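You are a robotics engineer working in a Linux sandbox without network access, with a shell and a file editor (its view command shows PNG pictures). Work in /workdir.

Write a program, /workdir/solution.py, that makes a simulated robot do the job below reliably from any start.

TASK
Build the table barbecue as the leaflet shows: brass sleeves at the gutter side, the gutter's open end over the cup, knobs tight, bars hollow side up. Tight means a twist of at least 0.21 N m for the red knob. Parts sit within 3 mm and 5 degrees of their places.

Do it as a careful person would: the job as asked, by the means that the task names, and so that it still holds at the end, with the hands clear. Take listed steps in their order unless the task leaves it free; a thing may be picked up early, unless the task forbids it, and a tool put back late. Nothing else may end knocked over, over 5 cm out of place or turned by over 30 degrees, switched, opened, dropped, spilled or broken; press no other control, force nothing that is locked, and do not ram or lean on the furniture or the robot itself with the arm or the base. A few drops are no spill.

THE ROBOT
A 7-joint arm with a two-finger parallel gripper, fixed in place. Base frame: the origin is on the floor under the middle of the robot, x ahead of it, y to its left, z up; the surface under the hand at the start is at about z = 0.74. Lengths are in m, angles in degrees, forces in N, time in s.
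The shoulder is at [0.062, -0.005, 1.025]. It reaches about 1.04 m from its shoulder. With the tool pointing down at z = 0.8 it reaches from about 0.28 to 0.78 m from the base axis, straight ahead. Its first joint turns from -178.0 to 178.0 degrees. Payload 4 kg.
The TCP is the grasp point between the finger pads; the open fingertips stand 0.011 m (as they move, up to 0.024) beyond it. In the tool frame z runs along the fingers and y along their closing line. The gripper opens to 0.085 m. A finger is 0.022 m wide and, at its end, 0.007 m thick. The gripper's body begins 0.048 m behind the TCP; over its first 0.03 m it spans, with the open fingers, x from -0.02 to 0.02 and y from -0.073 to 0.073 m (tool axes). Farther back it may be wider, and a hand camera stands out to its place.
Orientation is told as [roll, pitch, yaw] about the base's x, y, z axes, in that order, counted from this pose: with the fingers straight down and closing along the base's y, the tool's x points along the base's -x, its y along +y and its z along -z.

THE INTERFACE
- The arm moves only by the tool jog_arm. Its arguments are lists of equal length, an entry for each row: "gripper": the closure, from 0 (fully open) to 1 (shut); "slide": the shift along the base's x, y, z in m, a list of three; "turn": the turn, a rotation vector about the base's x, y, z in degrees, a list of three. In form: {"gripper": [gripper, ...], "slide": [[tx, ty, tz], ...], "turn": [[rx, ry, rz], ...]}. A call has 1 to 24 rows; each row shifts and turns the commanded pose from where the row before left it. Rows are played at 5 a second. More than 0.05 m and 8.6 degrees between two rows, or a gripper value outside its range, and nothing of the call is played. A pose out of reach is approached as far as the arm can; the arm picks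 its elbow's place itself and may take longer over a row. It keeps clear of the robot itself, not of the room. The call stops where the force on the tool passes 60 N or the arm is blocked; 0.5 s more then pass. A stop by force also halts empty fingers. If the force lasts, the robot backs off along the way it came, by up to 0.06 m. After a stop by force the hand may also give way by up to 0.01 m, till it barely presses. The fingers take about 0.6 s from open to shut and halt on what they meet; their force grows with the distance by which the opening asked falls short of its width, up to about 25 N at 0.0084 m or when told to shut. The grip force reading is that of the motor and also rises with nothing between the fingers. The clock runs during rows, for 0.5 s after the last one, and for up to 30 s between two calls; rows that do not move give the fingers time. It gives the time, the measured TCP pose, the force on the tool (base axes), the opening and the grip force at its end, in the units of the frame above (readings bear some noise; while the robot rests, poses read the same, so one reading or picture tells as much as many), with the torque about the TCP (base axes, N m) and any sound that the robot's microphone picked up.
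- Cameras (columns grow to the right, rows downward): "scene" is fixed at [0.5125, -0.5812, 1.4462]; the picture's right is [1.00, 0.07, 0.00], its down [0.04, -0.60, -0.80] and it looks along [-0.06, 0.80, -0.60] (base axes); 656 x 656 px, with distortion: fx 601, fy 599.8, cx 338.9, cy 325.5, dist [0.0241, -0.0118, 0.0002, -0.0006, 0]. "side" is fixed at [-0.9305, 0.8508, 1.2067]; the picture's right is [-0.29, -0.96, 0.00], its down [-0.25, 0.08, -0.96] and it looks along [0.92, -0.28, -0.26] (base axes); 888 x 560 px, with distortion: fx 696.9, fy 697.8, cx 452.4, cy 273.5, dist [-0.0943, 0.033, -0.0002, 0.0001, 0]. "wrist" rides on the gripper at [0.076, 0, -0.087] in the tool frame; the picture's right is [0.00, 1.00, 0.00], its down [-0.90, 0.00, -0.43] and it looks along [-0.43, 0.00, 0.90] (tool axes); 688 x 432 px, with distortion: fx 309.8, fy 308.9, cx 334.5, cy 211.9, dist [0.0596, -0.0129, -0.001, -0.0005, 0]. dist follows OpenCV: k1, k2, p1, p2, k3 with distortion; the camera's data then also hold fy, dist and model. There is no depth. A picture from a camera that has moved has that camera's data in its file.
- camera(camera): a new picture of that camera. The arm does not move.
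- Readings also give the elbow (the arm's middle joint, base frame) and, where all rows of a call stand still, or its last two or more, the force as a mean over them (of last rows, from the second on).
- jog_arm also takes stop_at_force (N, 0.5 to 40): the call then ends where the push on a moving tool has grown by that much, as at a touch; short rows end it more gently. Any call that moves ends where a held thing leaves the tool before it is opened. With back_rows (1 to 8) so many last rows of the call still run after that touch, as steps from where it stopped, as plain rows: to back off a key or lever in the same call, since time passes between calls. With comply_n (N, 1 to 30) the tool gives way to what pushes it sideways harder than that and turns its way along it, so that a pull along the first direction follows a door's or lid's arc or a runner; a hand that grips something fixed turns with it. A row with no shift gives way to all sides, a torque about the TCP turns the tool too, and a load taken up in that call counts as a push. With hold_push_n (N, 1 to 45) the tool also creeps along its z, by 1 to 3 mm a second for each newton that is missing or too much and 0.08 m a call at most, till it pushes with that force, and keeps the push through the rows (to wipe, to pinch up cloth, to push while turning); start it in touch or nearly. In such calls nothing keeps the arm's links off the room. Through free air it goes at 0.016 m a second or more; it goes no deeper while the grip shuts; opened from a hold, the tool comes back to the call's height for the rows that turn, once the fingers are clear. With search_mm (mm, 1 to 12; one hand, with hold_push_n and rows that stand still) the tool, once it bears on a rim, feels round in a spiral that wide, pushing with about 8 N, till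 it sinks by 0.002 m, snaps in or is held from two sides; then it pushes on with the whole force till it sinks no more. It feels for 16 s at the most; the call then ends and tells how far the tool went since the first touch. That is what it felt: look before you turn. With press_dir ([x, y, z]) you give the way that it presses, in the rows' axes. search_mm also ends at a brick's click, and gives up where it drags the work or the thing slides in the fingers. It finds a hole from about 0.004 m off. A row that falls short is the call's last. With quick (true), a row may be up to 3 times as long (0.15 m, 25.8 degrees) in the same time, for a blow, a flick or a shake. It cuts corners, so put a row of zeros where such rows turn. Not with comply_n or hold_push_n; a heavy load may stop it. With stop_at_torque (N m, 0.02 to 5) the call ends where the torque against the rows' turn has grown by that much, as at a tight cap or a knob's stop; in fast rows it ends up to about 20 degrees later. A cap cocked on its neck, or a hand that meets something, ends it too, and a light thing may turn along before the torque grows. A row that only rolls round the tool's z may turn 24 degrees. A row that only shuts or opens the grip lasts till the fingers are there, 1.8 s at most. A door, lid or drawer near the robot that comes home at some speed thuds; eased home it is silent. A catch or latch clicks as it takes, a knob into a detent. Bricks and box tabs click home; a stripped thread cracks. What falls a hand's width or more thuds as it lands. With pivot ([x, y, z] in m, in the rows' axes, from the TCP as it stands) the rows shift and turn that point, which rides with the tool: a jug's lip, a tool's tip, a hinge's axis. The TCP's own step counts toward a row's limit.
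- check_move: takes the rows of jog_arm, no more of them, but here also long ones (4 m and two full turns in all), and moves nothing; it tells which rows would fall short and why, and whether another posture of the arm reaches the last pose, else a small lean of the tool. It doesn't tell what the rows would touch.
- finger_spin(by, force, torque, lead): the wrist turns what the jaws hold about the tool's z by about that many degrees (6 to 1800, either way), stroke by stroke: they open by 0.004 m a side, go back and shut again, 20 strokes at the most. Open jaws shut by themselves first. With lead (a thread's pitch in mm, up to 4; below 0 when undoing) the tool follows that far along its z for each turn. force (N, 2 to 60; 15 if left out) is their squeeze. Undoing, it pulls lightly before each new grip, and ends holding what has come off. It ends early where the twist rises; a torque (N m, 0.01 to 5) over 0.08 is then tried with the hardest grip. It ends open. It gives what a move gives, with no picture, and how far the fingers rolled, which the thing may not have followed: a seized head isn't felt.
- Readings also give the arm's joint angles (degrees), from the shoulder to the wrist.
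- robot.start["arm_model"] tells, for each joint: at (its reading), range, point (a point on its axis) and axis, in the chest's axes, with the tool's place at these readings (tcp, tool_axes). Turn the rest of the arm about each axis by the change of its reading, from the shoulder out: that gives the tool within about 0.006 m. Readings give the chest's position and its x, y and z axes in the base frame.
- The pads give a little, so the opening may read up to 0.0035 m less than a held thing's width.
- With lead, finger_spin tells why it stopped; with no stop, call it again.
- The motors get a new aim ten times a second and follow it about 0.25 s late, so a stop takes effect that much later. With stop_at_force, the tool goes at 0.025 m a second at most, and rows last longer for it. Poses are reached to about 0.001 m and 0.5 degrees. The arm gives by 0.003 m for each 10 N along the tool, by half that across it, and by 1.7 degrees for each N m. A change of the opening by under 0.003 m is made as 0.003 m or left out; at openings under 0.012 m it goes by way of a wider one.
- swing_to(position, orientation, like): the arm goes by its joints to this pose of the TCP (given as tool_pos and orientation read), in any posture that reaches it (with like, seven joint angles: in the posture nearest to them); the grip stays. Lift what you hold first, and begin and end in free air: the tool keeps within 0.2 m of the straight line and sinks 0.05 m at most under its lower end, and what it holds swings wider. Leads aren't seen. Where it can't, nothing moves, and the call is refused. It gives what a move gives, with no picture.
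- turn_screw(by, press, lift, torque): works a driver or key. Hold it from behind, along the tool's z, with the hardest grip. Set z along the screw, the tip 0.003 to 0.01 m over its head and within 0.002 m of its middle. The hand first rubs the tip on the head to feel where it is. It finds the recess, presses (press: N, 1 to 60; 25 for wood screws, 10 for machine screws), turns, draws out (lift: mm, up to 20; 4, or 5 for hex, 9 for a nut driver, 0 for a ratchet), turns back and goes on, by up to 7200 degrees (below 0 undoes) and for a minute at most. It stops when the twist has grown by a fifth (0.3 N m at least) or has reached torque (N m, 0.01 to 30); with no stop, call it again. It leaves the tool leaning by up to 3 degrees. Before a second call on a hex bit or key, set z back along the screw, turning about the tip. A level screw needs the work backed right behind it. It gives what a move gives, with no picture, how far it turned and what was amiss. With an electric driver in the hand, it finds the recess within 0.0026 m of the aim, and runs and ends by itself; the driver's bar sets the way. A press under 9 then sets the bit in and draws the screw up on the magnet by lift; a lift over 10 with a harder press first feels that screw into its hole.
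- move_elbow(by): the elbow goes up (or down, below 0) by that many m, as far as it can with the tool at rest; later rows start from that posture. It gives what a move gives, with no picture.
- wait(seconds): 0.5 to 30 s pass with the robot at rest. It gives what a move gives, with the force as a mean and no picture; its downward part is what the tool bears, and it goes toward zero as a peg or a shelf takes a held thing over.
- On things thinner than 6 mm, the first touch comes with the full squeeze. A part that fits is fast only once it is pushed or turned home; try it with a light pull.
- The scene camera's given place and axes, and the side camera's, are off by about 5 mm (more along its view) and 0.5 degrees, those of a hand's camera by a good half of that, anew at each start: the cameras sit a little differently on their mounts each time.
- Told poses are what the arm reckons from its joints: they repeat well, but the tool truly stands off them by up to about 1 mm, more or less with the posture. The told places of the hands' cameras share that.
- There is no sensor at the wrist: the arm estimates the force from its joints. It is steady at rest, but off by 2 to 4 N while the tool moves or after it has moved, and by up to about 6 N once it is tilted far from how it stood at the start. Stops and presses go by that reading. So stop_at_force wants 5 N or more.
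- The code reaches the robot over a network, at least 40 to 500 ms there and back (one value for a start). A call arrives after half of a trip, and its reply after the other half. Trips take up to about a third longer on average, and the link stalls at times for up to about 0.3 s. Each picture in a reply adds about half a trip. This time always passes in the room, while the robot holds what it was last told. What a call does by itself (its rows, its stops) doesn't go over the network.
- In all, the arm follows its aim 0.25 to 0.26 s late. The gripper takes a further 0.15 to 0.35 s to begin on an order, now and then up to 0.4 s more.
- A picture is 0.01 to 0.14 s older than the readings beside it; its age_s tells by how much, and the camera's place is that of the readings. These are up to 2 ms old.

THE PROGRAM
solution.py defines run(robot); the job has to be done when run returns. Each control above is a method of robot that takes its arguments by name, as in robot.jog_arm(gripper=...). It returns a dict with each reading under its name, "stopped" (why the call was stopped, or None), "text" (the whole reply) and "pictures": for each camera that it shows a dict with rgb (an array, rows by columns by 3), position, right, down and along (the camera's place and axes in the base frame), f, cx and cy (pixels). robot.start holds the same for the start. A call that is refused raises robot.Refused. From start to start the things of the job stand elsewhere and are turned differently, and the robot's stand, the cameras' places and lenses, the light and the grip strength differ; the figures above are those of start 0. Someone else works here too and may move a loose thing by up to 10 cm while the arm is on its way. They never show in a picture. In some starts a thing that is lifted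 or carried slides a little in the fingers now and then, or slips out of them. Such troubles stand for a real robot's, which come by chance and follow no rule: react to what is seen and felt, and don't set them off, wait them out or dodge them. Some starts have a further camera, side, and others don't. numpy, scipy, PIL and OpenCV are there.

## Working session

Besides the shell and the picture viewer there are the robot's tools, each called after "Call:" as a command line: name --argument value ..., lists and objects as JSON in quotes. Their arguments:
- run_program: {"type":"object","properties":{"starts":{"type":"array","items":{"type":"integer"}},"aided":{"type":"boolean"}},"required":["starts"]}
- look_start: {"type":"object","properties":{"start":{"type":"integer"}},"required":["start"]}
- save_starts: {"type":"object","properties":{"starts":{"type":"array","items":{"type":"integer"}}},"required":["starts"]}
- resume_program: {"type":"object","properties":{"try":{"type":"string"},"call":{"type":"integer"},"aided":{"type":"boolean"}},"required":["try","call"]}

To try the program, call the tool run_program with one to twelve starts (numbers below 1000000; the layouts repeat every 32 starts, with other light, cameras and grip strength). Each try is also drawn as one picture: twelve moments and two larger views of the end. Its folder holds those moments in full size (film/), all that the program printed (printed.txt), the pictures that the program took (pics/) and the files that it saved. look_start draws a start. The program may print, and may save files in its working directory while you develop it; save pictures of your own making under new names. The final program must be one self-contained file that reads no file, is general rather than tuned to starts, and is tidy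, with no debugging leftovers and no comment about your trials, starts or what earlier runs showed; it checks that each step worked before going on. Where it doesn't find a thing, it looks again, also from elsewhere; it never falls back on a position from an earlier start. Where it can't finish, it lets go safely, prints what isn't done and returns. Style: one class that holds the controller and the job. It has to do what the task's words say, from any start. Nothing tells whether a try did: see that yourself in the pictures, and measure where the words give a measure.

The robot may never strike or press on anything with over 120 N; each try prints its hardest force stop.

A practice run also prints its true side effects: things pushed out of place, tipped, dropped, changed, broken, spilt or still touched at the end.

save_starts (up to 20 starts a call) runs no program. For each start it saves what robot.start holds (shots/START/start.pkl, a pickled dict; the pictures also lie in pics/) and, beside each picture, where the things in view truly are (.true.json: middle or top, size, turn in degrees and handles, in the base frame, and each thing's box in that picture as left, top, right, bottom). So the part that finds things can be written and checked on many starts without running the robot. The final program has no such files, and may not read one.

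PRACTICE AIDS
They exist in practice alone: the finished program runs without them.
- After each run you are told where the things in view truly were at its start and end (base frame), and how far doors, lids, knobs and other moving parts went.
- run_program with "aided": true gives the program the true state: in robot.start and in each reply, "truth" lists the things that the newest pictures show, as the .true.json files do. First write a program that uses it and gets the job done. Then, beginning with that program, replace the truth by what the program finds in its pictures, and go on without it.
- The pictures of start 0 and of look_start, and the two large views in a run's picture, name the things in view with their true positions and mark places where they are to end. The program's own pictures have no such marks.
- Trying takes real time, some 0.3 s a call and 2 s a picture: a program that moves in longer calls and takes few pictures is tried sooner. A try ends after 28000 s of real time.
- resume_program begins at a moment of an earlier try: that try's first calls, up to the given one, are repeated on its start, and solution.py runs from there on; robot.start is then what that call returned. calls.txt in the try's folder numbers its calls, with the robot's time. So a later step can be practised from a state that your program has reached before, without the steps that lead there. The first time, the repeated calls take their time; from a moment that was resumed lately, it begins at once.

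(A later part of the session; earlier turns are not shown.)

```bash
cd /workdir; cat src/00_head.py src/40_arm.py
```

```text
"""Builds the table barbecue as its leaflet shows."""
import itertools
import math
from types import SimpleNamespace as Obj

import cv2
import numpy as np
from scipy.spatial import ConvexHull
from scipy.spatial.transform import Rotation as Rot

MM = 0.001
DEG = math.pi / 180
UP = np.array([0.0, 0.0, 1.0])
TABLE = 0.74
MOUNT_SPREAD = (3 * MM, 3 * MM, 6 * MM) + (0.4 * DEG,) * 3
FINGERS_DOWN = np.diag([-1.0, 1.0, -1.0])
FULL_OPENING = 0.085
UPPER_ARM, FOREARM, HAND_LENGTH = 0.4208, 0.3143, 0.3095
STRETCH = (0.26, 0.725)
WRIST_TURN = 150 * DEG
BEARING = dict(hold_push_n=8, press_dir=[0, 0, -1])
CELL = 2.5 * MM
CLEAR_FIT = 0.62

# Colours as log(red / green) and log(green / blue), counted from the table's wood, with their spread.
TINTS = {'wood': ((0.0, 0.0), 0.045), 'grey': ((-0.19, -0.35), 0.09), 'clay': ((0.16, -0.08), 0.045),
         'red': ((0.7, -0.3), 0.17), 'copper': ((0.27, 0.18), 0.1), 'brass': ((0.03, 0.32), 0.1)}

# For each kind: how many there are, its colour, its footprint, two heights at which it fills that footprint,
# how far over its foot the fingertips stay (all in mm), and the pitch of the hand that suits it (degrees).
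KINDS = {
    'base': Obj(count=1, tint='grey', size=(300, 190), levels=(22, 46), round=False),
    'brick': Obj(count=2, tint='clay', size=(200, 55), levels=(2, 20), round=False, tips=7, pitch=20),
    'gutter': Obj(count=1, tint='copper', size=(250, 26), levels=(8, 18), round=False, tips=5, pitch=20),
    'bar': Obj(count=6, tint='grey', size=(230, 24), levels=(15, 21), round=False, tips=9, pitch=20),
    'rail': Obj(count=2, tint='grey', size=(300, 18), levels=(3, 11), round=False, tips=2.5, pitch=10),
    'knob': Obj(count=4, tint='red', size=(28, 28), levels=(7, 20), round=True, tips=4, pitch=10),
    'cup': Obj(count=1, tint='grey', size=(35, 35), levels=(32, 34), round=True, tips=11, pitch=10),
    'brass sleeve': Obj(count=2, tint='brass', size=(21, 21), levels=(5, 20), round=True, tips=4, pitch=10),
    'black sleeve': Obj(count=2, tint='grey', size=(21, 21), levels=(5, 30), round=True, tips=9, pitch=10)}

# For the kinds that can topple: the height of their middle (mm), and the tilts (degrees) at which they come to rest.
WAISTS = {'knob': 14.3, 'cup': 17, 'brass sleeve': 11, 'black sleeve': 16,
          'gutter': 13, 'bar': 13.6, 'rail': 8, 'brick': 11}
TILTS = {'knob': (0, 51, 90, 180), 'cup': (0, 90), 'brass sleeve': (0, 90), 'black sleeve': (0, 90),
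         'gutter': (0, 90, 180), 'bar': (0, 90, 180), 'rail': (0, 90, 180)}

# How far (degrees) a long part that has fallen may lie rolled over, and how many edge samples it takes to believe it.
ROLLS = dict.fromkeys(('gutter', 'rail', 'bar'), (0, -90, 90, 180, -45, 45)) | {'brick': (0, -15, 15)}
LONG_PROOF = 280
LEANING_PROOF = 35

# For a long part at a tilt: its width as it lies and in the grip, and the height of the fingertips (mm); then its tilt
# in the grip and the one from which it falls on by itself (degrees). A bar rolls as the fingers pinch its flank.
SIDE_GRIPS = {('bar', 90): (17, 6, 17.5, 45, 20), ('bar', 180): (24, 24, 1, 180, 95),
              ('gutter', 90): (14, 14, 12, 90, 35), ('gutter', 180): (26, 26, 9, 180, 117),
              ('rail', 90): (16, 16, 12, 90, 35), ('rail', 180): (18, 18, 11, 180, 120)}

# Where (mm from its middle) a long part can be gripped.
SHIFTS = (0, 40, -40, 80, -80)

# Where a long part passes on its way in from the base's end: x, y (mm, in the base's frame) and its turn (degrees).
BETWEEN_POSTS = ((330, -100, -25), (135, -10, -8), (0, 0, 0))
GATES = {'brick': BETWEEN_POSTS, 'rail': BETWEEN_POSTS, 'bar': ((240, 0, 0), (135, 0, 0))}

# The leaflet's steps. Places are in mm in the base's frame: x towards the cup's end, y away from the gutter's side.
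# Each has the height over it at which the part meets what holds it.
STEPS = ([('brick', (0, y, 24.3), 5) for y in (40.4, -40.4)]
         + [('cup', (131.6, -120, 9), 6.5), ('gutter', (0, -116, 50), 6)]
         + [('brass sleeve', (x, -80, 50), 48) for x in (-135, 135)]
         + [('black sleeve', (x, 80, 50), 58) for x in (-135, 135)]
         + [('rail', (0, 80, 82), 26), ('rail', (0, -80, 72), 26)]
         + [('knob', (x, y, z), 10) for y, z in ((80, 98), (-80, 88)) for x in (-135, 135)]
         + [('bar', (x, 0, 79.3), 9) for x in range(100, -101, -40)])
BAR_SLOPE = math.atan2(10, 160)
BAR_LIP = np.array([0, -12, 17.2]) * MM
ON_POSTS = ('brass sleeve', 'black sleeve', 'rail', 'knob')
DRAGGED = ('brass sleeve', 'black sleeve', 'knob')
MOST_ROLL = {'brick': 10, 'rail': 20}
THREAD_LEAD = 1.25 * MM / (2 * math.pi)
THREAD_LENGTH = 8 * MM
RIDGE = 30 * DEG
TIGHT = 0.21
KNOB_GRIP = 27
KNOB_ROOM = 0.04


def wrap(angle):
    return (angle + math.pi) % (2 * math.pi) - math.pi


def first(plans):
    return next(filter(None, plans), None)


class Barbecue:
    """The controller and the job."""

    def __init__(self, robot):
        self.robot = robot
        start = robot.start
        model = start['arm_model']
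        self.shoulder = np.array(start['chest position']) + [model['point'][0][0], model['point'][0][1], 0]
        self.aim, self.bias, self.sightings = None, np.zeros(3), []
        self.note(start)
        self.closure = 0.0
        self.mount, self.mount_error = np.eye(4), np.eye(4)
        self.mount = np.linalg.inv(self.tool) @ self.view_of(start['pictures']['wrist']).told
        self.hands, self.wood = {}, {}
        self.make_shapes()
        self.base = self.leaflet = self.table = None
        self.parts, self.held, self.failed_grips = [], None, []
        self.steps = [Obj(number=number, kind=kind, local=self.place_pose(kind, place), entry=entry * MM,
                          listed=True, slack=False) for number, (kind, place, entry) in enumerate(STEPS, 1)]

    trace = False  # dev
    def tell(self, kind): pass  # dev
    def after(self, step, done): pass  # dev

    def log(self, *words):  # dev
        text = ' '.join('%.3f' % w if isinstance(w, (float, np.floating)) else str(w) for w in words)  # dev
        open('log.txt', 'a').write('%6.1f %s\n' % (self.state['time'], text))  # dev
  # dev
    def show(self, T, frame=None):  # dev
        frame = frame if frame is not None else self.base.pose if self.base is not None else np.eye(4)  # dev
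        L = np.linalg.inv(frame) @ T  # dev
        return '[%.1f %.1f %.1f | %.2f %.2f %.2f]' % (*L[:3, 3] / MM, *Rot.from_matrix(L[:3, :3]).as_euler('xyz', degrees=True))  # dev

    # ------------------------------------------------------------------ arm

    def hand_pose(self, position, yaw, lean=(0, 0, 0)):
        """The tool pose with the fingers down, turned by yaw and then leant by a rotation vector."""
        turn = Rot.from_rotvec(lean) * Rot.from_euler('z', yaw)
        return self.pose(position, turn=turn.as_matrix() @ FINGERS_DOWN)

    def yaw_and_lean(self, T):
        axis = np.cross(-UP, T[:3, 2])
        size = np.linalg.norm(axis)
        lean = axis * math.atan2(size, -T[2, 2]) / max(size, 1e-9)
        return self.yaw_of(Rot.from_rotvec(-lean).as_matrix() @ T[:3, :3] @ FINGERS_DOWN), lean

    def bearing(self, position):
        return math.atan2(position[1] - self.shoulder[1], position[0] - self.shoulder[0])

    def wrist_turn(self, T):
        """About the last joint's angle (rad) at a tool pose; 0 has the camera away from the robot."""
        return wrap(self.yaw_and_lean(T)[0] - self.bearing(T[:3, 3]) + math.pi)

    def stretch(self, T):
        """The distance from the shoulder to the wrist at a tool pose."""
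        return np.linalg.norm(T[:3, 3] - HAND_LENGTH * T[:3, 2] - self.shoulder)

    def wrist_bend(self, T):
        """How far (about rad) the hand at a tool pose is from lining up with the forearm, where the wrist flips."""
        wrist, stretch = T[:3, 3] - HAND_LENGTH * T[:3, 2] - self.shoulder, self.stretch(T)
        side = np.cross(UP, wrist) / math.hypot(wrist[0], wrist[1])
        angle = math.acos((FOREARM ** 2 + stretch ** 2 - UPPER_ARM ** 2) / (2 * FOREARM * stretch))
        under = Rot.from_rotvec((angle + math.pi / 2) * side).apply(wrist / stretch)
        return math.hypot(max(T[:3, 2] @ under, 0.0), T[:3, 2] @ side)

    def note(self, reply):
        """Keeps a reply's readings; where the arm stopped or fell short, it is aimed where it is."""
        self.state = reply
        turn = Rot.from_euler('xyz', reply['orientation'], degrees=True).as_matrix() @ FINGERS_DOWN
        self.tool = self.pose(reply['tool_pos'] + self.bias, turn=turn)
        self.width = reply['gripper_width']
        if reply['stopped'] or self.aim is None or not self.near(self.tool, self.aim, 12 * MM, 4):
            self.aim = self.tool.copy()
        return reply

    def near(self, A, B, distance, degrees):
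        return np.linalg.norm(A[:3, 3] - B[:3, 3]) < distance and self.angle_between(A, B) < degrees

    def within_reach(self, T):
        """A tool pose, moved level towards or away from the shoulder as far as it takes to reach it."""
        wrist = T[:3, 3] - HAND_LENGTH * T[:3, 2] - self.shoulder
        out = math.hypot(wrist[0], wrist[1])
        allowed = math.sqrt(max(np.clip(np.linalg.norm(wrist), *STRETCH) ** 2 - wrist[2] ** 2, 0))
        return self.shifted(T, (allowed / out - 1) * wrist * (1, 1, 0))

    def path(self, start, goal, pace):
        """Poses from start to goal, pace (m) apart at most, round the shoulder and clear of the wrist's stop."""
        (yaw0, lean0), (yaw1, lean1) = self.yaw_and_lean(start), self.yaw_and_lean(goal)
        lean0, lean1 = Rot.from_euler('z', -yaw0).apply(lean0), Rot.from_euler('z', -yaw1).apply(lean1)
        p0, p1 = start[:3, 3], goal[:3, 3]
        sweep = wrap(self.bearing(p1) - self.bearing(p0))
        wrist = self.wrist_turn(start)
        if abs(wrist) > 2.4:
            joint = self.state['joint angles'][6] * DEG
            wrist = joint + wrap(wrist - joint) if self.angle_between(start, self.tool) < 10 else wrist
        turn = self.wrist_turn(goal) - wrist + sweep
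        if self.angle_between(start, goal) < 12 and abs(sweep) < 0.2:
            turn = wrap(yaw1 - yaw0)
        r0, r1 = (np.linalg.norm((p - self.shoulder)[:2]) for p in (p0, p1))
        length = math.hypot(np.linalg.norm(p1 - p0), 0.3 * sweep * max(r0, r1) * (abs(sweep) > 0.5))
        n = max(1, math.ceil(length / pace - 1e-6), math.ceil((abs(turn) + np.linalg.norm(lean1 - lean0)) / (8 * DEG)))
        poses = []
        for t in np.arange(1, n + 1) / n:
            p = p0 + t * (p1 - p0)
            if abs(sweep) > 0.5:
                a, r = self.bearing(p0) + t * sweep, r0 + t * (r1 - r0)
                p[:2] = self.shoulder[:2] + r * np.array([math.cos(a), math.sin(a)])
            yaw = yaw0 + t * turn
            poses.append(self.hand_pose(p, yaw, Rot.from_euler('z', yaw).apply(lean0 + t * (lean1 - lean0))))
        return poses

    def room(self, T):
        """The clearance of the hand, and of what it holds, at a tool pose."""
        things = self.things(but=self.held and self.held.part)
        least = self.clearance(self.hand_shape(self.width), T, things)
        if self.held:
            least = min(least, self.clearance(self.shapes[self.held.part.kind], T @ self.held.grip, things))
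        return least

    def travel(self, goal):
        """Goes to a pose through free air. True if it got there, with what it held."""
        pace = 0.03 if self.held else 0.04
        for _ in range(2):
            if not self.near(self.tool, self.aim, 2 * MM, 1):
                self.aim = self.tool.copy()
            way = self.route(goal, 0.6 * pace)
            stop = self.move(*way, pace=pace)
            if stop: self.log('NOTE travel', stop[:60], np.round(self.state['joint angles']))  # dev
            if self.held and not self.holding():
                # The arm stops about two rows after the part has left the fingers.
                reached = np.argmin([np.linalg.norm((T - self.tool)[:3, 3]) for T in way])
                self.held.lost_at = way[max(reached - 2, 0)]
                return False
            if not stop:
                return True
            self.rise(0.03)
            self.straighten()
        return False

    def straighten(self):
        """Brings a twisted arm into its plain posture, with the elbow up; it does so high over the table."""
        joints = self.state['joint angles']
        if joints[1] > 0 and abs(joints[2]) < 50 and abs(joints[4]) < 80 and joints[5] > 0:
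            return
        self.rise(max(TABLE + 0.33 - self.tool[2, 3], 0.0))
        bearing, wrists = self.bearing(self.tool[:3, 3]), (float(np.clip(joints[6], -120, 120)), 0.0)
        for out, height, wrist in itertools.product((0.4, 0.55), (0.33, 0.45), wrists):
            position = [*(self.shoulder[:2] + out * np.array([math.cos(bearing), math.sin(bearing)])), TABLE + height]
            yaw = wrap(bearing - math.pi + wrist * DEG) / DEG
            try:
                self.note(self.robot.swing_to(position=position, orientation=[0, 0, yaw],
                                              like=[bearing / DEG, 20, 0, 85, 0, 75, wrist]))
            except self.robot.Refused as error:  # dev
                self.log('NOTE swing refused', error)  # dev
                continue  # dev
            except self.robot.Refused:
                continue
            self.aim = self.tool.copy()
            self.log('NOTE straightened', np.round(joints), np.round(self.state['joint angles']), self.state['stopped'])  # dev
            return

    def detour(self, goal, pace):
        """Poses that bring the held part from the table to a goal over the base, or None.

        A small part goes round the tray, where it would be lost; a long one comes in from the end, lined up.
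        """
        kind, back = self.held.part.kind, np.linalg.inv(self.base.pose)
        (x0, y0), (x1, y1) = ((back @ T)[:2, 3] for T in (self.aim, goal))
        if abs(x1) > 0.17 or abs(y1) > 0.1 or (abs(x0) < 0.17 and abs(y0) < 0.13):
            return None
        if kind in GATES:
            side, way, centred = math.copysign(1, x0), [self.aim], self.pose([-x1, -y1, 0]) @ back @ goal
            for x, y, turn in GATES[kind]:
                gate = self.base.pose @ self.pose([side * x * MM, y * MM, 0], side * turn * DEG) @ centred
                way += self.path(way[-1], gate, pace)
            return way + self.path(way[-1], goal, pace)
        side, front = math.copysign(0.21, x1), -0.18
        corners = [(-side, front)] * bool(x0 / side < 0 and y0 > -0.13) + [(side, front)] * bool(x0 / side < 0.85)
        line = self.apply(self.base.pose, [(x, y, 0) for x, y in [(x0, y0), *corners, (side, y1), (x1, y1)]])[:, :2]
        marks = np.r_[0, np.cumsum(np.linalg.norm(np.diff(line, axis=0), axis=1))]
        way = [self.aim.copy()] + self.path(self.aim, goal, pace * np.linalg.norm((goal - self.aim)[:3, 3]) / marks[-1])
        for T, mark in zip(way, np.linspace(0, marks[-1], len(way))):
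            T[:2, 3] = [np.interp(mark, marks, values) for values in line.T]
        return way

    def route(self, goal, pace):
        """Poses that lead up as far as it takes, low over all that stands in the way, and straight down to a goal.

        A held part stays as low as it can, so that a fall would do little harm.
        """
        way = self.held and self.detour(goal, pace) or [self.aim] + self.path(self.aim, goal, pace)
        if self.held:
            way[:-1] = [self.shifted(T, min(self.aim[2, 3] - T[2, 3], 0.0) * UP) for T in way[:-1]]
        rises = []
        for T in way:
            rise = 0.0
            while rise < 0.2 and self.room(self.within_reach(self.shifted(T, rise * UP))) < 0.016:
                rise += 0.008
            rises.append(T[2, 3] + rise)
        steps, slope = np.arange(len(way)), 0.025 if self.held else 0.012
        heights = [np.max(rises - slope * np.maximum(np.abs(steps - k) - 2, 0)) for k in steps]
        heights = np.maximum([T[2, 3] for T in way], np.minimum(heights, max(rises)))
        way = [self.within_reach(self.shifted(T, (z - T[2, 3]) * UP)) for T, z in zip(way, heights)]
        return [way[0], *way, way[-1], goal]

    def rise(self, height, **options):
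        return self.move(self.within_reach(self.shifted(self.aim, height * UP)), **options)

    def play(self, poses, **options):
        """Sends poses as rows; returns why the arm stopped, or None."""
        for k in range(0, len(poses), 24):
            chain = [self.aim] + poses[k:k + 24]
            steps = list(zip(chain, chain[1:]))
            self.aim = chain[-1]
            self.note(self.robot.jog_arm(
                gripper=[self.closure] * len(steps),
                slide=[(b[:3, 3] - a[:3, 3]).tolist() for a, b in steps],
                turn=[Rot.from_matrix(b[:3, :3] @ a[:3, :3].T).as_rotvec(degrees=True).tolist() for a, b in steps],
                **options))
            if self.trace: self.log('      jog', len(steps), ((self.tool - chain[-1])[:3, 3] / MM).round(1), 'moved', ((chain[-1] - chain[0])[:3, 3] / MM).round(1), '%.2f' % self.angle_between(self.tool, chain[-1]), self.state['stopped'])  # dev
            if self.state['stopped'] or self.aim is not chain[-1]:
                return self.state['stopped'] or 'fell short'
        return None

    def move(self, *goals, pace=0.04, **options):
        poses = []
        for goal in goals:
            poses += self.path(poses[-1] if poses else self.aim, goal, pace)
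        return self.play(poses, **options)

    @staticmethod
    def shifted(T, shift):
        T = T.copy()
        T[:3, 3] += shift
        return T

    def set_opening(self, width):
        self.closure = float(np.clip(1 - width / FULL_OPENING, 0, 1))
        self.play([self.aim])

    def settle(self, goal, tolerance, **options):
        """Brings the measured pose onto a goal nearby. False if something stopped it."""
        if self.move(self.shifted(goal, (self.aim - self.tool)[:3, 3]), pace=0.01, **options):
            return False
        for _ in range(3):
            if self.near(self.tool, goal, tolerance, 0.2):
                break
            error = Rot.from_matrix(goal[:3, :3] @ self.tool[:3, :3].T).as_rotvec()
            turn = Rot.from_rotvec(0.7 * error).as_matrix() @ self.aim[:3, :3]
            self.move(self.pose(self.aim[:3, 3] + 0.7 * (goal - self.tool)[:3, 3], turn=turn))
        return True

    def look(self, camera='wrist'):
        picture = self.robot.camera(camera=camera)['pictures'][camera]
        if camera != 'wrist':
            return self.view_of(picture)
        self.match_readings(picture['position'])
        return self.view_of(picture, self.width)

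    def match_readings(self, camera):
        """Splits the way from the tool's reading to the camera's told place into the mount and a fixed bias."""
        self.sightings.append(np.c_[self.tool[:3, :3], np.eye(3), np.array(camera) - self.state['tool_pos']])
        rows = np.vstack(self.sightings + [0.3 * np.eye(3, 7, 3)])
        self.mount[:3, 3], self.bias = np.linalg.lstsq(rows[:, :6], rows[:, 6], rcond=None)[0].reshape(2, 3)
        self.tool[:3, 3] = self.state['tool_pos'] + self.bias

    def viewpoint(self, target, height, turn=0.0):
        """A tool pose, height (m) over the table, that has a point in the clear middle of the wrist picture."""
        bearing, out = self.bearing(target), np.linalg.norm((target - self.shoulder)[:2])
        away = np.array([math.cos(bearing), math.sin(bearing), 0])
        lean = np.clip((out - 0.38) / 0.3, 0, 1.3) * 25 * DEG * (1 if abs(turn) < 1 else 0.4)
        T = self.hand_pose([0, 0, TABLE + height], bearing - math.pi + turn, lean * np.cross(away, UP))
        eye = T @ self.mount
        ray = eye[:3, :3] @ [0, -0.12, 1]
        seen = eye[:3, 3] + ray * (target[2] - eye[2, 3]) / ray[2]
        return self.within_reach(self.shifted(T, (target - seen) * (1, 1, 0)))

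    def look_at(self, target, height, turn=0.0):
        goal = self.viewpoint(np.asarray(target), height, turn)
        self.travel(goal) if self.leaflet else self.move(goal)
        return self.look()

    def views_of(self, target):
        """Wrist pictures of a point from three sides."""
        self.closure = 0.0
        turns = [60, 0, -60][::1 if self.wrist_turn(self.aim) > 0 else -1]
        return [self.look_at(target, 0.22, turn * DEG) for turn in turns]
```

```bash
cd /workdir; cat src/60_plan.py
```

```text
    # ------------------------------------------------------------------ planning

    @staticmethod
    def grip_width(kind):
        return KINDS[kind].size[1] * MM

    def grip_pose(self, kind, pitch, cant=0.0):
        """The tool in a part's frame: the camera towards +x, the fingers pitched that way and canted about x."""
        width = self.grip_width(kind)
        height = max(KINDS[kind].tips * MM, (width / 2 + 0.0115) * abs(math.sin(cant)) + 1.5 * MM)
        height += 0.011 * math.sin(pitch)
        tips = self.pose([(self.shapes[kind].high[2] - height) / 2 * math.tan(pitch), 0, height],
                         turn=Rot.from_euler('x', cant).as_matrix())
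        return tips @ self.hand_pose([0, 0, 0], math.pi, (0, -pitch, 0)) @ self.pose([0, 0, -self.tip_length(width)])

    def turnings(self, kind, T):
        """The poses at which a part looks as it does at T."""
        yaws = np.arange(0, 360, 15) if KINDS[kind].round else (0,) if kind == 'gutter' else (0, 180)
        return [T @ self.pose(yaw=yaw * DEG) for yaw in yaws]

    def strain(self, T, rise):
        """How awkward a tool pose, and the one that lies rise (m) over it, are for the arm.

        It is inf out of reach, and where a grip has failed twice.
        """
        stretches = [self.stretch(T), self.stretch(self.shifted(T, rise * UP))]
        turn, failures = abs(self.wrist_turn(T)), sum(self.near(T, failed, 0.015, 12) for failed in self.failed_grips)
        if min(stretches) < STRETCH[0] or max(stretches) > STRETCH[1] or turn > WRIST_TURN or failures > 1:
            return math.inf
        inward = -T[:2, 2] @ (T[:2, 3] - self.shoulder[:2]) / np.linalg.norm(T[:2, 3] - self.shoulder[:2])
        if inward > 0.12 + max(0, 0.55 - max(stretches)) * 2.5:
            return math.inf
        return (max(0, max(stretches) - 0.69) / 0.03 + max(0, 0.32 - min(stretches)) / 0.06
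                + 0.2 * (turn / WRIST_TURN) ** 2 + max(0, turn - 120 * DEG)
                + 0.6 * max(0, 1 - self.wrist_bend(T) / 0.35) + 0.7 * failures)

    def crowding(self, hand, T, things):
        """A cost for how near the hand at T comes to things; inf where it touches one, or the table.

        A hand that leans far may be under something, so its way up counts too.
        """
        if self.clearance(hand, T, []) < MM or self.clearance(hand, T, [self.leaflet], table=False) < 0.015:
            return math.inf
        room = self.clearance(hand, T, things, table=False)
        if room > 0 and T[2, 2] > -math.cos(27 * DEG):
            room = min(room, *(self.clearance(hand, self.shifted(T, z * UP), things) for z in (0.02, 0.04, 0.06)))
        return max(0, 1 - room / 0.008) ** 2 if room > 0 else math.inf

    def best_hold(self, poses, grip, rise, things, opening):
        """Of poses of a part, the one that the hand can best hold with a grip: (cost, pose)."""
        hand, best = self.hand_shape(opening), (math.inf, None)
        for cost, T in sorted(((self.strain(T @ grip, rise), T) for T in poses), key=lambda entry: entry[0]):
            if cost >= best[0]:
                break
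            best = min(best, (cost + self.crowding(hand, T @ grip, things), T), key=lambda entry: entry[0])
        return best

    def stroke(self, foot, grip, things):
        """The best clockwise stroke of the hand about an upright knob: its cost, first yaw and length (rad)."""
        hand, step = self.hand_shape(KNOB_ROOM), 10 * DEG
        yaws = self.bearing(foot) + np.arange(13, -14, -1) * step
        tools = [self.pose(foot, yaw) @ grip for yaw in yaws]
        free = [self.strain(T, 0.015) < 1.0 and self.crowding(hand, T, things) < math.inf for T in tools]
        options = [((18 - n) / 9 + abs(k + n / 2 - 13) / 50, yaws[k], n * step)
                   for n in range(5, 19) for k in range(len(yaws) - n) if all(free[k:k + n + 1])]
        return min(options, default=(math.inf, 0.0, 0.0))

    def place_pose(self, kind, place):
        """A place of the leaflet, in the base's frame."""
        turn = Rot.from_euler('yz', [-BAR_SLOPE, math.pi / 2]) if kind == 'bar' else Rot.identity()
        return self.pose(np.array(place) * MM, turn=turn.as_matrix())

    def rolled(self, kind, T, roll):
        """A pose, tipped about its front lower edge by roll (rad) so that its top comes towards the gutter's side."""
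        turn = Rot.from_rotvec(roll * self.base.pose[:3, 0]).as_matrix() @ T[:3, :3]
        return self.pose(T[:3, 3] + self.grip_width(kind) / 2 * math.sin(roll) * UP, turn=turn)

    def best_release(self, step, grip, things):
        """The best pose in which to bring a part to a step's place with a grip: (cost, pose, roll)."""
        place = self.base.pose @ step.local
        if step.kind == 'knob' and step.listed:
            cost, yaw, _ = self.stroke(place[:3, 3] + THREAD_LENGTH * UP, grip, things)
            return cost, self.pose(place[:3, 3], yaw), 0.0
        best = (math.inf, None, 0.0)
        for roll in np.arange(MOST_ROLL.get(step.kind, 0) * step.listed + 1) * DEG:
            if roll / (3 * DEG) < best[0]:
                poses = [self.rolled(step.kind, T, roll) for T in self.turnings(step.kind, place)]
                cost, goal = self.best_hold(poses, grip, step.entry + 0.008, things, self.grip_width(step.kind) + 0.006)
                best = min(best, (cost + roll / (3 * DEG), goal, roll), key=lambda entry: entry[0])
        return best

    def roofed(self, part):
        """Whether a part on the table lies under something, so that it cannot be lifted."""
        shape, lifted = self.shapes[part.kind], self.shifted(part.pose, 0.027 * UP)
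        return self.touches_table(part) and self.clearance(shape, lifted, self.things(but=part)) < -0.002

    def takes(self, part, any_grip=False):
        """The ways to take an upright part, the best first.

        With any_grip, which does for putting it down elsewhere, a long part may be gripped at a cant, off its middle
        or by its top.
        """
        kind, things, width, takes = part.kind, self.things(but=part), self.grip_width(part.kind), []
        if self.roofed(part):
            return []
        styles = [(0, 0, 0)]
        if any_grip and not KINDS[kind].round:
            styles = [(cant, 0, 0) for cant in (8, -8, 15, -15, 22, -22, 28, -28)]
            styles += itertools.product((0,), SHIFTS[:3 if kind == 'brick' else 5], (0, 6))
        for (cant, shift, higher), way in itertools.product(styles, (0, math.pi) if kind == 'gutter' else (0,)):
            for pitch in range(0, 21 if higher else 46, 5):
                grip = self.pose(np.array([shift, 0, higher]) * MM, way) @ self.grip_pose(kind, pitch * DEG, cant * DEG)
                cost, source = self.best_hold(self.turnings(kind, part.pose), grip, 0.03, things, width + 0.008)
                if cost < math.inf:
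                    cost += abs(pitch - KINDS[kind].pitch) / 40 + abs(cant) / 8 + abs(shift) / 35 + higher / 5
                    cost += self.wrist_bend(source @ grip) < 0.15
                    takes.append(Obj(cost=cost, part=part, grip=grip, span=width, width=width, deep=cant != 0,
                                     pitch=(pitch, cant, shift, higher),  # dev
                                     way_round=np.linalg.inv(part.pose) @ source, tipping=None))
        return sorted(takes, key=lambda take: take.cost)

    def plan(self, takes, step):
        """The best way to bring a part to a step's place with one of some takes, or None."""
        best = Obj(cost=math.inf)
        for take in takes:
            if take.cost < best.cost:
                placing, goal, roll = self.best_release(step, take.grip, self.things(but=take.part))
                if take.cost + placing < best.cost:
                    best = Obj(**vars(take), step=step, roll=roll, goal=np.linalg.inv(self.base.pose) @ goal)
                    best.cost += placing
        return best if best.cost < math.inf else None

    def free_spots(self, part):
        """Steps that would put a part on a free piece of the table within easy reach, the nearest first."""
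        kind, things = part.kind, self.things(but=part)
        frame = np.linalg.inv(self.base.pose) @ self.table.pose
        spots = [frame @ self.pose([x, y, 0], yaw * DEG)
                 for x in np.arange(-0.5, 0.51, 0.025) for y in np.arange(-0.3, 0.11, 0.025)
                 for yaw in ((0,) if KINDS[kind].round else range(0, 360 if kind == 'gutter' else 180, 30))]

        def effort(local):
            at, cramped = (self.base.pose @ local)[:3, 3], abs(local[0, 3]) < 0.23 and local[1, 3] > -0.19
            return (3 * abs(np.linalg.norm((at - self.shoulder)[:2]) - 0.52) + np.linalg.norm(at - part.pose[:3, 3])
                    + 0.3 * cramped)

        for local in sorted(spots, key=effort):
            T = self.base.pose @ local
            if (self.on_table(self.apply(T, self.shapes[kind].skin), 0.025).all()
                    and self.clearance(self.shapes[kind], T, things, table=False) > 0.019):
                yield Obj(kind=kind, local=local, entry=0.002, listed=False)

    @staticmethod
    def ready(part, T, planner):
        """Whether a planner would find a plan if a part lay at pose T."""
        lying, part.pose = part.pose, T
        plan = planner()
        part.pose = lying
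        return plan is not None

    def plan_halfway(self, part, step):
        """A plan that puts a part down where it can be gripped better for a step, or None."""
        takes = self.takes(part, any_grip=True)[:20]
        for spot in itertools.islice(self.free_spots(part), 30 * bool(takes)):
            plan = self.plan(takes, spot)
            if plan and self.ready(part, self.base.pose @ spot.local, lambda: self.plan(self.takes(part), step)):
                return plan
        return None

    def righting_grip(self, kind, tilts, side, lean, endwise, height):
        """The tool in a round part's frame, with the fingertips height (m) over its foot at two tilts, and its width.

        At the last tilt the hand is pitched by lean (degrees); side (1 or -1) tells which way round it is.
        A part on its side can also be taken endwise.
        """
        shape, rests = self.shapes[kind], [self.resting(kind, tilt) for tilt in tilts]
        if endwise:
            width, middle = (shape.high - shape.low)[2], self.apply(rests[0], (shape.high + shape.low) / 2)
            tips = np.linalg.inv(rests[0]) @ self.hand_pose(middle, -side * math.pi / 2, (side * lean * DEG, 0, 0))
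        else:
            width, pitch = self.grip_width(kind), (tilts[-1] + side * lean) * DEG
            tips = self.hand_pose(WAISTS[kind] * MM * UP, math.pi * (side > 0), (0, -pitch, 0))
        for rest in rests * 4:
            corner = rest @ tips
            tips = self.shifted(tips, (height + 0.011 * abs(corner[2, 0]) - corner[2, 3]) * rest[2, :3])
        return tips @ self.pose([0, 0, -self.tip_length(width)]), width

    def plan_righting(self, part, relay=True):
        """A plan that turns a toppled round part up by 90 degrees at most, or lays it ready for that; or None."""
        if self.roofed(part):
            return None
        kind, things, lying, askew = part.kind, self.things(but=part), part.pose, not self.rests_on_table(part)
        tilt = math.degrees(math.atan2(-lying[2, 0], lying[2, 2])) if askew else self.tilt_of(kind, lying)
        sources, up = self.turnings(kind, lying) if tilt == 180 else [lying], 90 * (tilt > 90)
        if 'sleeve' in kind:
            sources.append(self.end_for_end(kind, lying))
        ways = [(up, side, lean, False) for side in (1, -1) for lean in range(-35, 56, 10)
                if -35 <= lean - side * (tilt - up) <= 55]
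        ways += [(90 if askew else tilt, side, lean, endwise) for side in (1, -1) for lean in (0, 20, 40, 55)
                 for endwise in {False, tilt == 90} if relay]
        plans = []
        for (new, side, lean, endwise), height in itertools.product(ways, (3, 6, 9, 11) if askew else (3,)):
            grip, width = self.righting_grip(kind, (tilt, new), side, lean, endwise, height * MM)
            cost, source = self.best_hold(sources, grip, 0.03, things, width + 0.008)
            cost += max(abs(lean), abs(lean - side * (tilt - new))) / 200 + 0.2 * endwise + (height - 3) / 20
            if cost < (math.inf if relay else 0.75):
                plans.append(Obj(cost=cost + 0.9 * (new == tilt), part=part, grip=grip, span=width, width=width,
                                 pitch=lean,  # dev
                                 deep=False, roll=0.0, tilt=new, way_round=np.linalg.inv(lying) @ source, tipping=None))
        for plan in sorted(plans, key=lambda plan: plan.cost):
            for _, plan.step in zip(range(25), self.free_spots(part)):
                at = (self.base.pose @ plan.step.local)[:3, 3]
                yaws = self.bearing(at) + np.array([-105, -90, 90, 105] if plan.tilt % 180 else range(0, 360, 15)) * DEG
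                goals = [self.pose(at, yaw) @ self.resting(kind, plan.tilt) for yaw in yaws]
                cost, goal = self.best_hold(goals, plan.grip, 0.03, things, plan.width + 0.006)
                if cost < 0.8 and (plan.tilt != tilt
                                   or self.ready(part, goal, lambda: self.plan_righting(part, relay=False))):
                    plan.goal = plan.step.local = np.linalg.inv(self.base.pose) @ goal
                    return plan
        return None

    def plan_rolling(self, part):
        """A plan that sets a toppled long part on its edge, so far towards upright that it falls that way; or None.

        The hand cannot cant far enough for a bar that is upside down; that one first tips in the level fingers.
        """
        kind, things, tilt = part.kind, self.things(but=part), self.tilt_of(part.kind, part.pose)
        if (kind, tilt) not in SIDE_GRIPS:
            return None
        (span, width, height), tipping = np.array(SIDE_GRIPS[kind, tilt][:3]) * MM, (kind, tilt) == ('bar', 180)
        gripped, on_edge = (self.resting(kind, angle) for angle in SIDE_GRIPS[kind, tilt][3:])
        tipped = self.pose(BAR_LIP) @ self.nudge([0, 0, 0, 45 * DEG * tipping, 0, 0]) @ self.pose(-BAR_LIP)
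        sources = [self.footing(kind, T) @ gripped for T in (part.pose, part.pose @ self.pose(yaw=math.pi))]
        spots = [spot for spot in itertools.islice(self.free_spots(part), 60)
                 if self.stretch(self.hand_pose((self.base.pose @ spot.local)[:3, 3], 0)) < STRETCH[1]]
        styles = itertools.product([0] if tipping else SHIFTS, np.arange(0, 46, 15) * DEG, (0, math.pi))
        for shift, pitch, way in sorted(styles, key=lambda style: abs(style[0]) / 50 + style[1] / (20 * DEG)):
            z = max(height + 0.008 * math.sin(pitch), 0.0012 + 0.011 * math.sin(pitch))
            tips = self.hand_pose([shift * MM, 0, z], math.pi, (0, -pitch, 0))
            grip = np.linalg.inv(gripped) @ self.pose(yaw=way) @ tips @ self.pose([0, 0, -self.tip_length(width)])
            cost, source = self.best_hold(sources, grip, 0.03, things, span + 0.008)
            if cost == math.inf:
                continue
            last = tipped @ grip
            lowest = min(self.apply(on_edge @ last, self.hand_shape(width + 0.006).skin)[:, 2].min(),
                         self.apply(on_edge, self.shapes[kind].skin)[:, 2].min() + 0.002)
            goals = [(T @ self.shifted(on_edge, (0.0012 - lowest) * UP), spot)
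                     for spot in spots for T in self.turnings(kind, self.base.pose @ spot.local)]
            for goal, spot in sorted(goals, key=lambda entry: abs(self.stretch(entry[0] @ last) - 0.55)):
                level = self.shifted(goal @ self.nudge([0, 0, 0, -43 * DEG, 0, 0]), 0.055 * UP)
                if (all(self.best_hold([T], last, 0.03, things, width + 0.006)[0] < 0.8
                        for T in [goal] + [level] * tipping)
                        and self.crowding(self.hand_shape(width + 0.024), self.drawn_out(goal @ last), things) < 0.5):
                    spot.local = np.linalg.inv(self.base.pose) @ goal
                    return Obj(part=part, step=spot, goal=spot.local, grip=grip, span=span, width=width, roll=0.0,
                               pitch=round(pitch / DEG), cost=0.0,  # dev
                               deep=height < 0.002, way_round=np.linalg.inv(part.pose) @ source,
                               tipping=tipping and Obj(tool=level @ last, grip=last))
        return None

    def drawn_out(self, T):
        """Where the canted hand ends that has let a part go on its edge at tool pose T."""
        return self.shifted(T, 0.012 * abs(T[2, 1]) * UP - 0.025 * T[:3, 2] * (1, 1, 0))

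    def plan_push(self, part, frame, line, end):
        """A plan that leads one pad of the open hand along a line (m, in a level frame), pushing towards y; or None.

        The hand is canted, so that the other finger stays high. The part is to come to rest at the pose end.
        """
        hand, things, plans = self.hand_shape(FULL_OPENING), self.things(but=part), []
        for cant, side, pitch in itertools.product((25, 40), (1, -1), (0, 20, -20, 40, -40)):
            tip = (self.pose(turn=Rot.from_euler('x', cant * DEG).as_matrix())
                   @ self.hand_pose([0, 0, 0], math.pi * (side < 0), (0, pitch * DEG, 0))
                   @ self.pose([0, side * FULL_OPENING / 2, -self.tip_length(FULL_OPENING)]))
            lowest = 0.002 - self.apply(tip, hand.skin)[:, 2].min()
            tools = [frame @ self.pose([x, y, max(z, lowest)]) @ tip for x, y, z in line]
            cost = max(self.strain(T, 0.03) for T in tools) + (cant + abs(pitch)) / 50
            cost += 200 * max(lowest - line[0][2], 0)
            if cost < math.inf and self.clearance(hand, tools[0], [part], table=False) > MM:
                cost += max(self.crowding(hand, T, things) for T in tools)
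                plans.append(Obj(cost=cost, part=part, grip=None, width=FULL_OPENING, end=end,
                                 tools=np.linalg.inv(part.pose) @ tools))
        return min((plan for plan in plans if plan.cost < 4), key=lambda plan: plan.cost, default=None)

    def plan_drag(self, part, frame, way, end):
        """Like plan_push, for a small part with no room behind it: the shut fingertips drag it by its top."""
        hand, things, plans = self.hand_shape(0.0), self.things(but=part), []
        top = self.apply(part.pose, self.shapes[part.kind].skin)[:, 2].max() - TABLE
        for yaw, ahead, aside in itertools.product(range(0, 360, 90), (0, 15, 30), (0, 20, -20)):
            tip = self.hand_pose([0, 0, 0], yaw * DEG, (-ahead * DEG, aside * DEG, 0))
            skin = self.apply(tip, hand.skin)
            tip[:3, 3] = -skin[skin[:, 2] < skin[:, 2].min() + MM].mean(0)
            tools = [frame @ self.pose([0, y, top]) @ tip for y in np.linspace(-0.002, way, 4)]
            cost = 1 + max(self.strain(T, 0.03) for T in tools) + (ahead + abs(aside)) / 30
            if cost + self.crowding(hand, tools[0], things) < math.inf:
                cost += max(self.crowding(hand, T, things) for T in tools)
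                plans.append(Obj(cost=cost, part=part, grip=None, width=0.0, end=end,
                                 tools=np.linalg.inv(part.pose) @ tools))
        return min((plan for plan in plans if plan.cost < 5), key=lambda plan: plan.cost, default=None)

    def plan_shove(self, part, step):
        """A plan that shoves a hemmed-in part along the table to where the hand can deal with it, or None."""
        kind, shape, things = part.kind, self.shapes[part.kind], self.things(but=part)
        any_way = KINDS[kind].round and self.tilt_of(kind, part.pose) % 180 == 0
        room, plans = min(self.clearance(shape, part.pose, things, table=False), 0.002) - 0.002, []
        for yaw in range(90, 450, 30 if any_way else 180):
            frame = self.grounded(self.footing(kind, part.pose)) @ self.pose(yaw=yaw * DEG)
            back = self.apply(np.linalg.inv(frame) @ part.pose, shape.skin)[:, 1].min()
            for way in np.arange(1, 18) * 0.01:
                end = self.shifted(part.pose, way * frame[:3, 1])
                if (self.clearance(shape, end, things, table=False) < room
                        or not self.on_table(self.apply(end, shape.skin)).all() or not self.on_table(end[:3, 3], 0.04)):
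                    break
                if round(way / 0.01) % 4 == 1 and way > 0.02:
                    marks = *np.linspace(-0.006, way, 2 + round(way / 0.02)), way - 0.004
                    line = [(0, back + y, 0.006 if KINDS[kind].round else 0.009) for y in marks]
                    plans += filter(None, [self.plan_push(part, frame, line, end)
                                           or kind in DRAGGED and self.plan_drag(part, frame, way, end)])
        plans.sort(key=lambda plan: plan.cost + 5 * np.linalg.norm((plan.end - part.pose)[:3, 3]))
        return first(plan for plan in plans[:12] if self.ready(part, plan.end, lambda: self.plan_for([part], step)))

    def plan_for(self, parts, step):
        """The plan that brings one of some parts nearer to a step. Fallen parts come first; one grip beats two."""
        def cost(plan):
            return plan.cost + 3 * np.linalg.norm((self.base.pose @ step.local - plan.part.pose)[:3, 3])

        righting = self.plan_righting if KINDS[step.kind].round else self.plan_rolling
        plan = first(righting(part) for part in parts if self.tilt_of(part.kind, part.pose))
        upright = [part for part in parts if not self.tilt_of(part.kind, part.pose)]
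        for resting in (False, True):
            group = [part for part in upright if self.rests_on_table(part) == resting]
            plans = (self.plan(self.takes(part), step) for part in group)
            plan = plan or min(filter(None, plans), key=cost, default=None)
            plan = plan or first(self.plan_halfway(part, step) for part in group)
            plan = plan or first(righting(part) for part in group if not resting)
        return plan

    def choose(self, step):
        """The next plan for a step, or None."""
        loose = [part for part in self.parts if part.kind == step.kind and part.place is None]
        return (self.plan_for(loose, step)
                or first(self.plan_shove(part, step) for part in loose if self.touches_table(part)))
```

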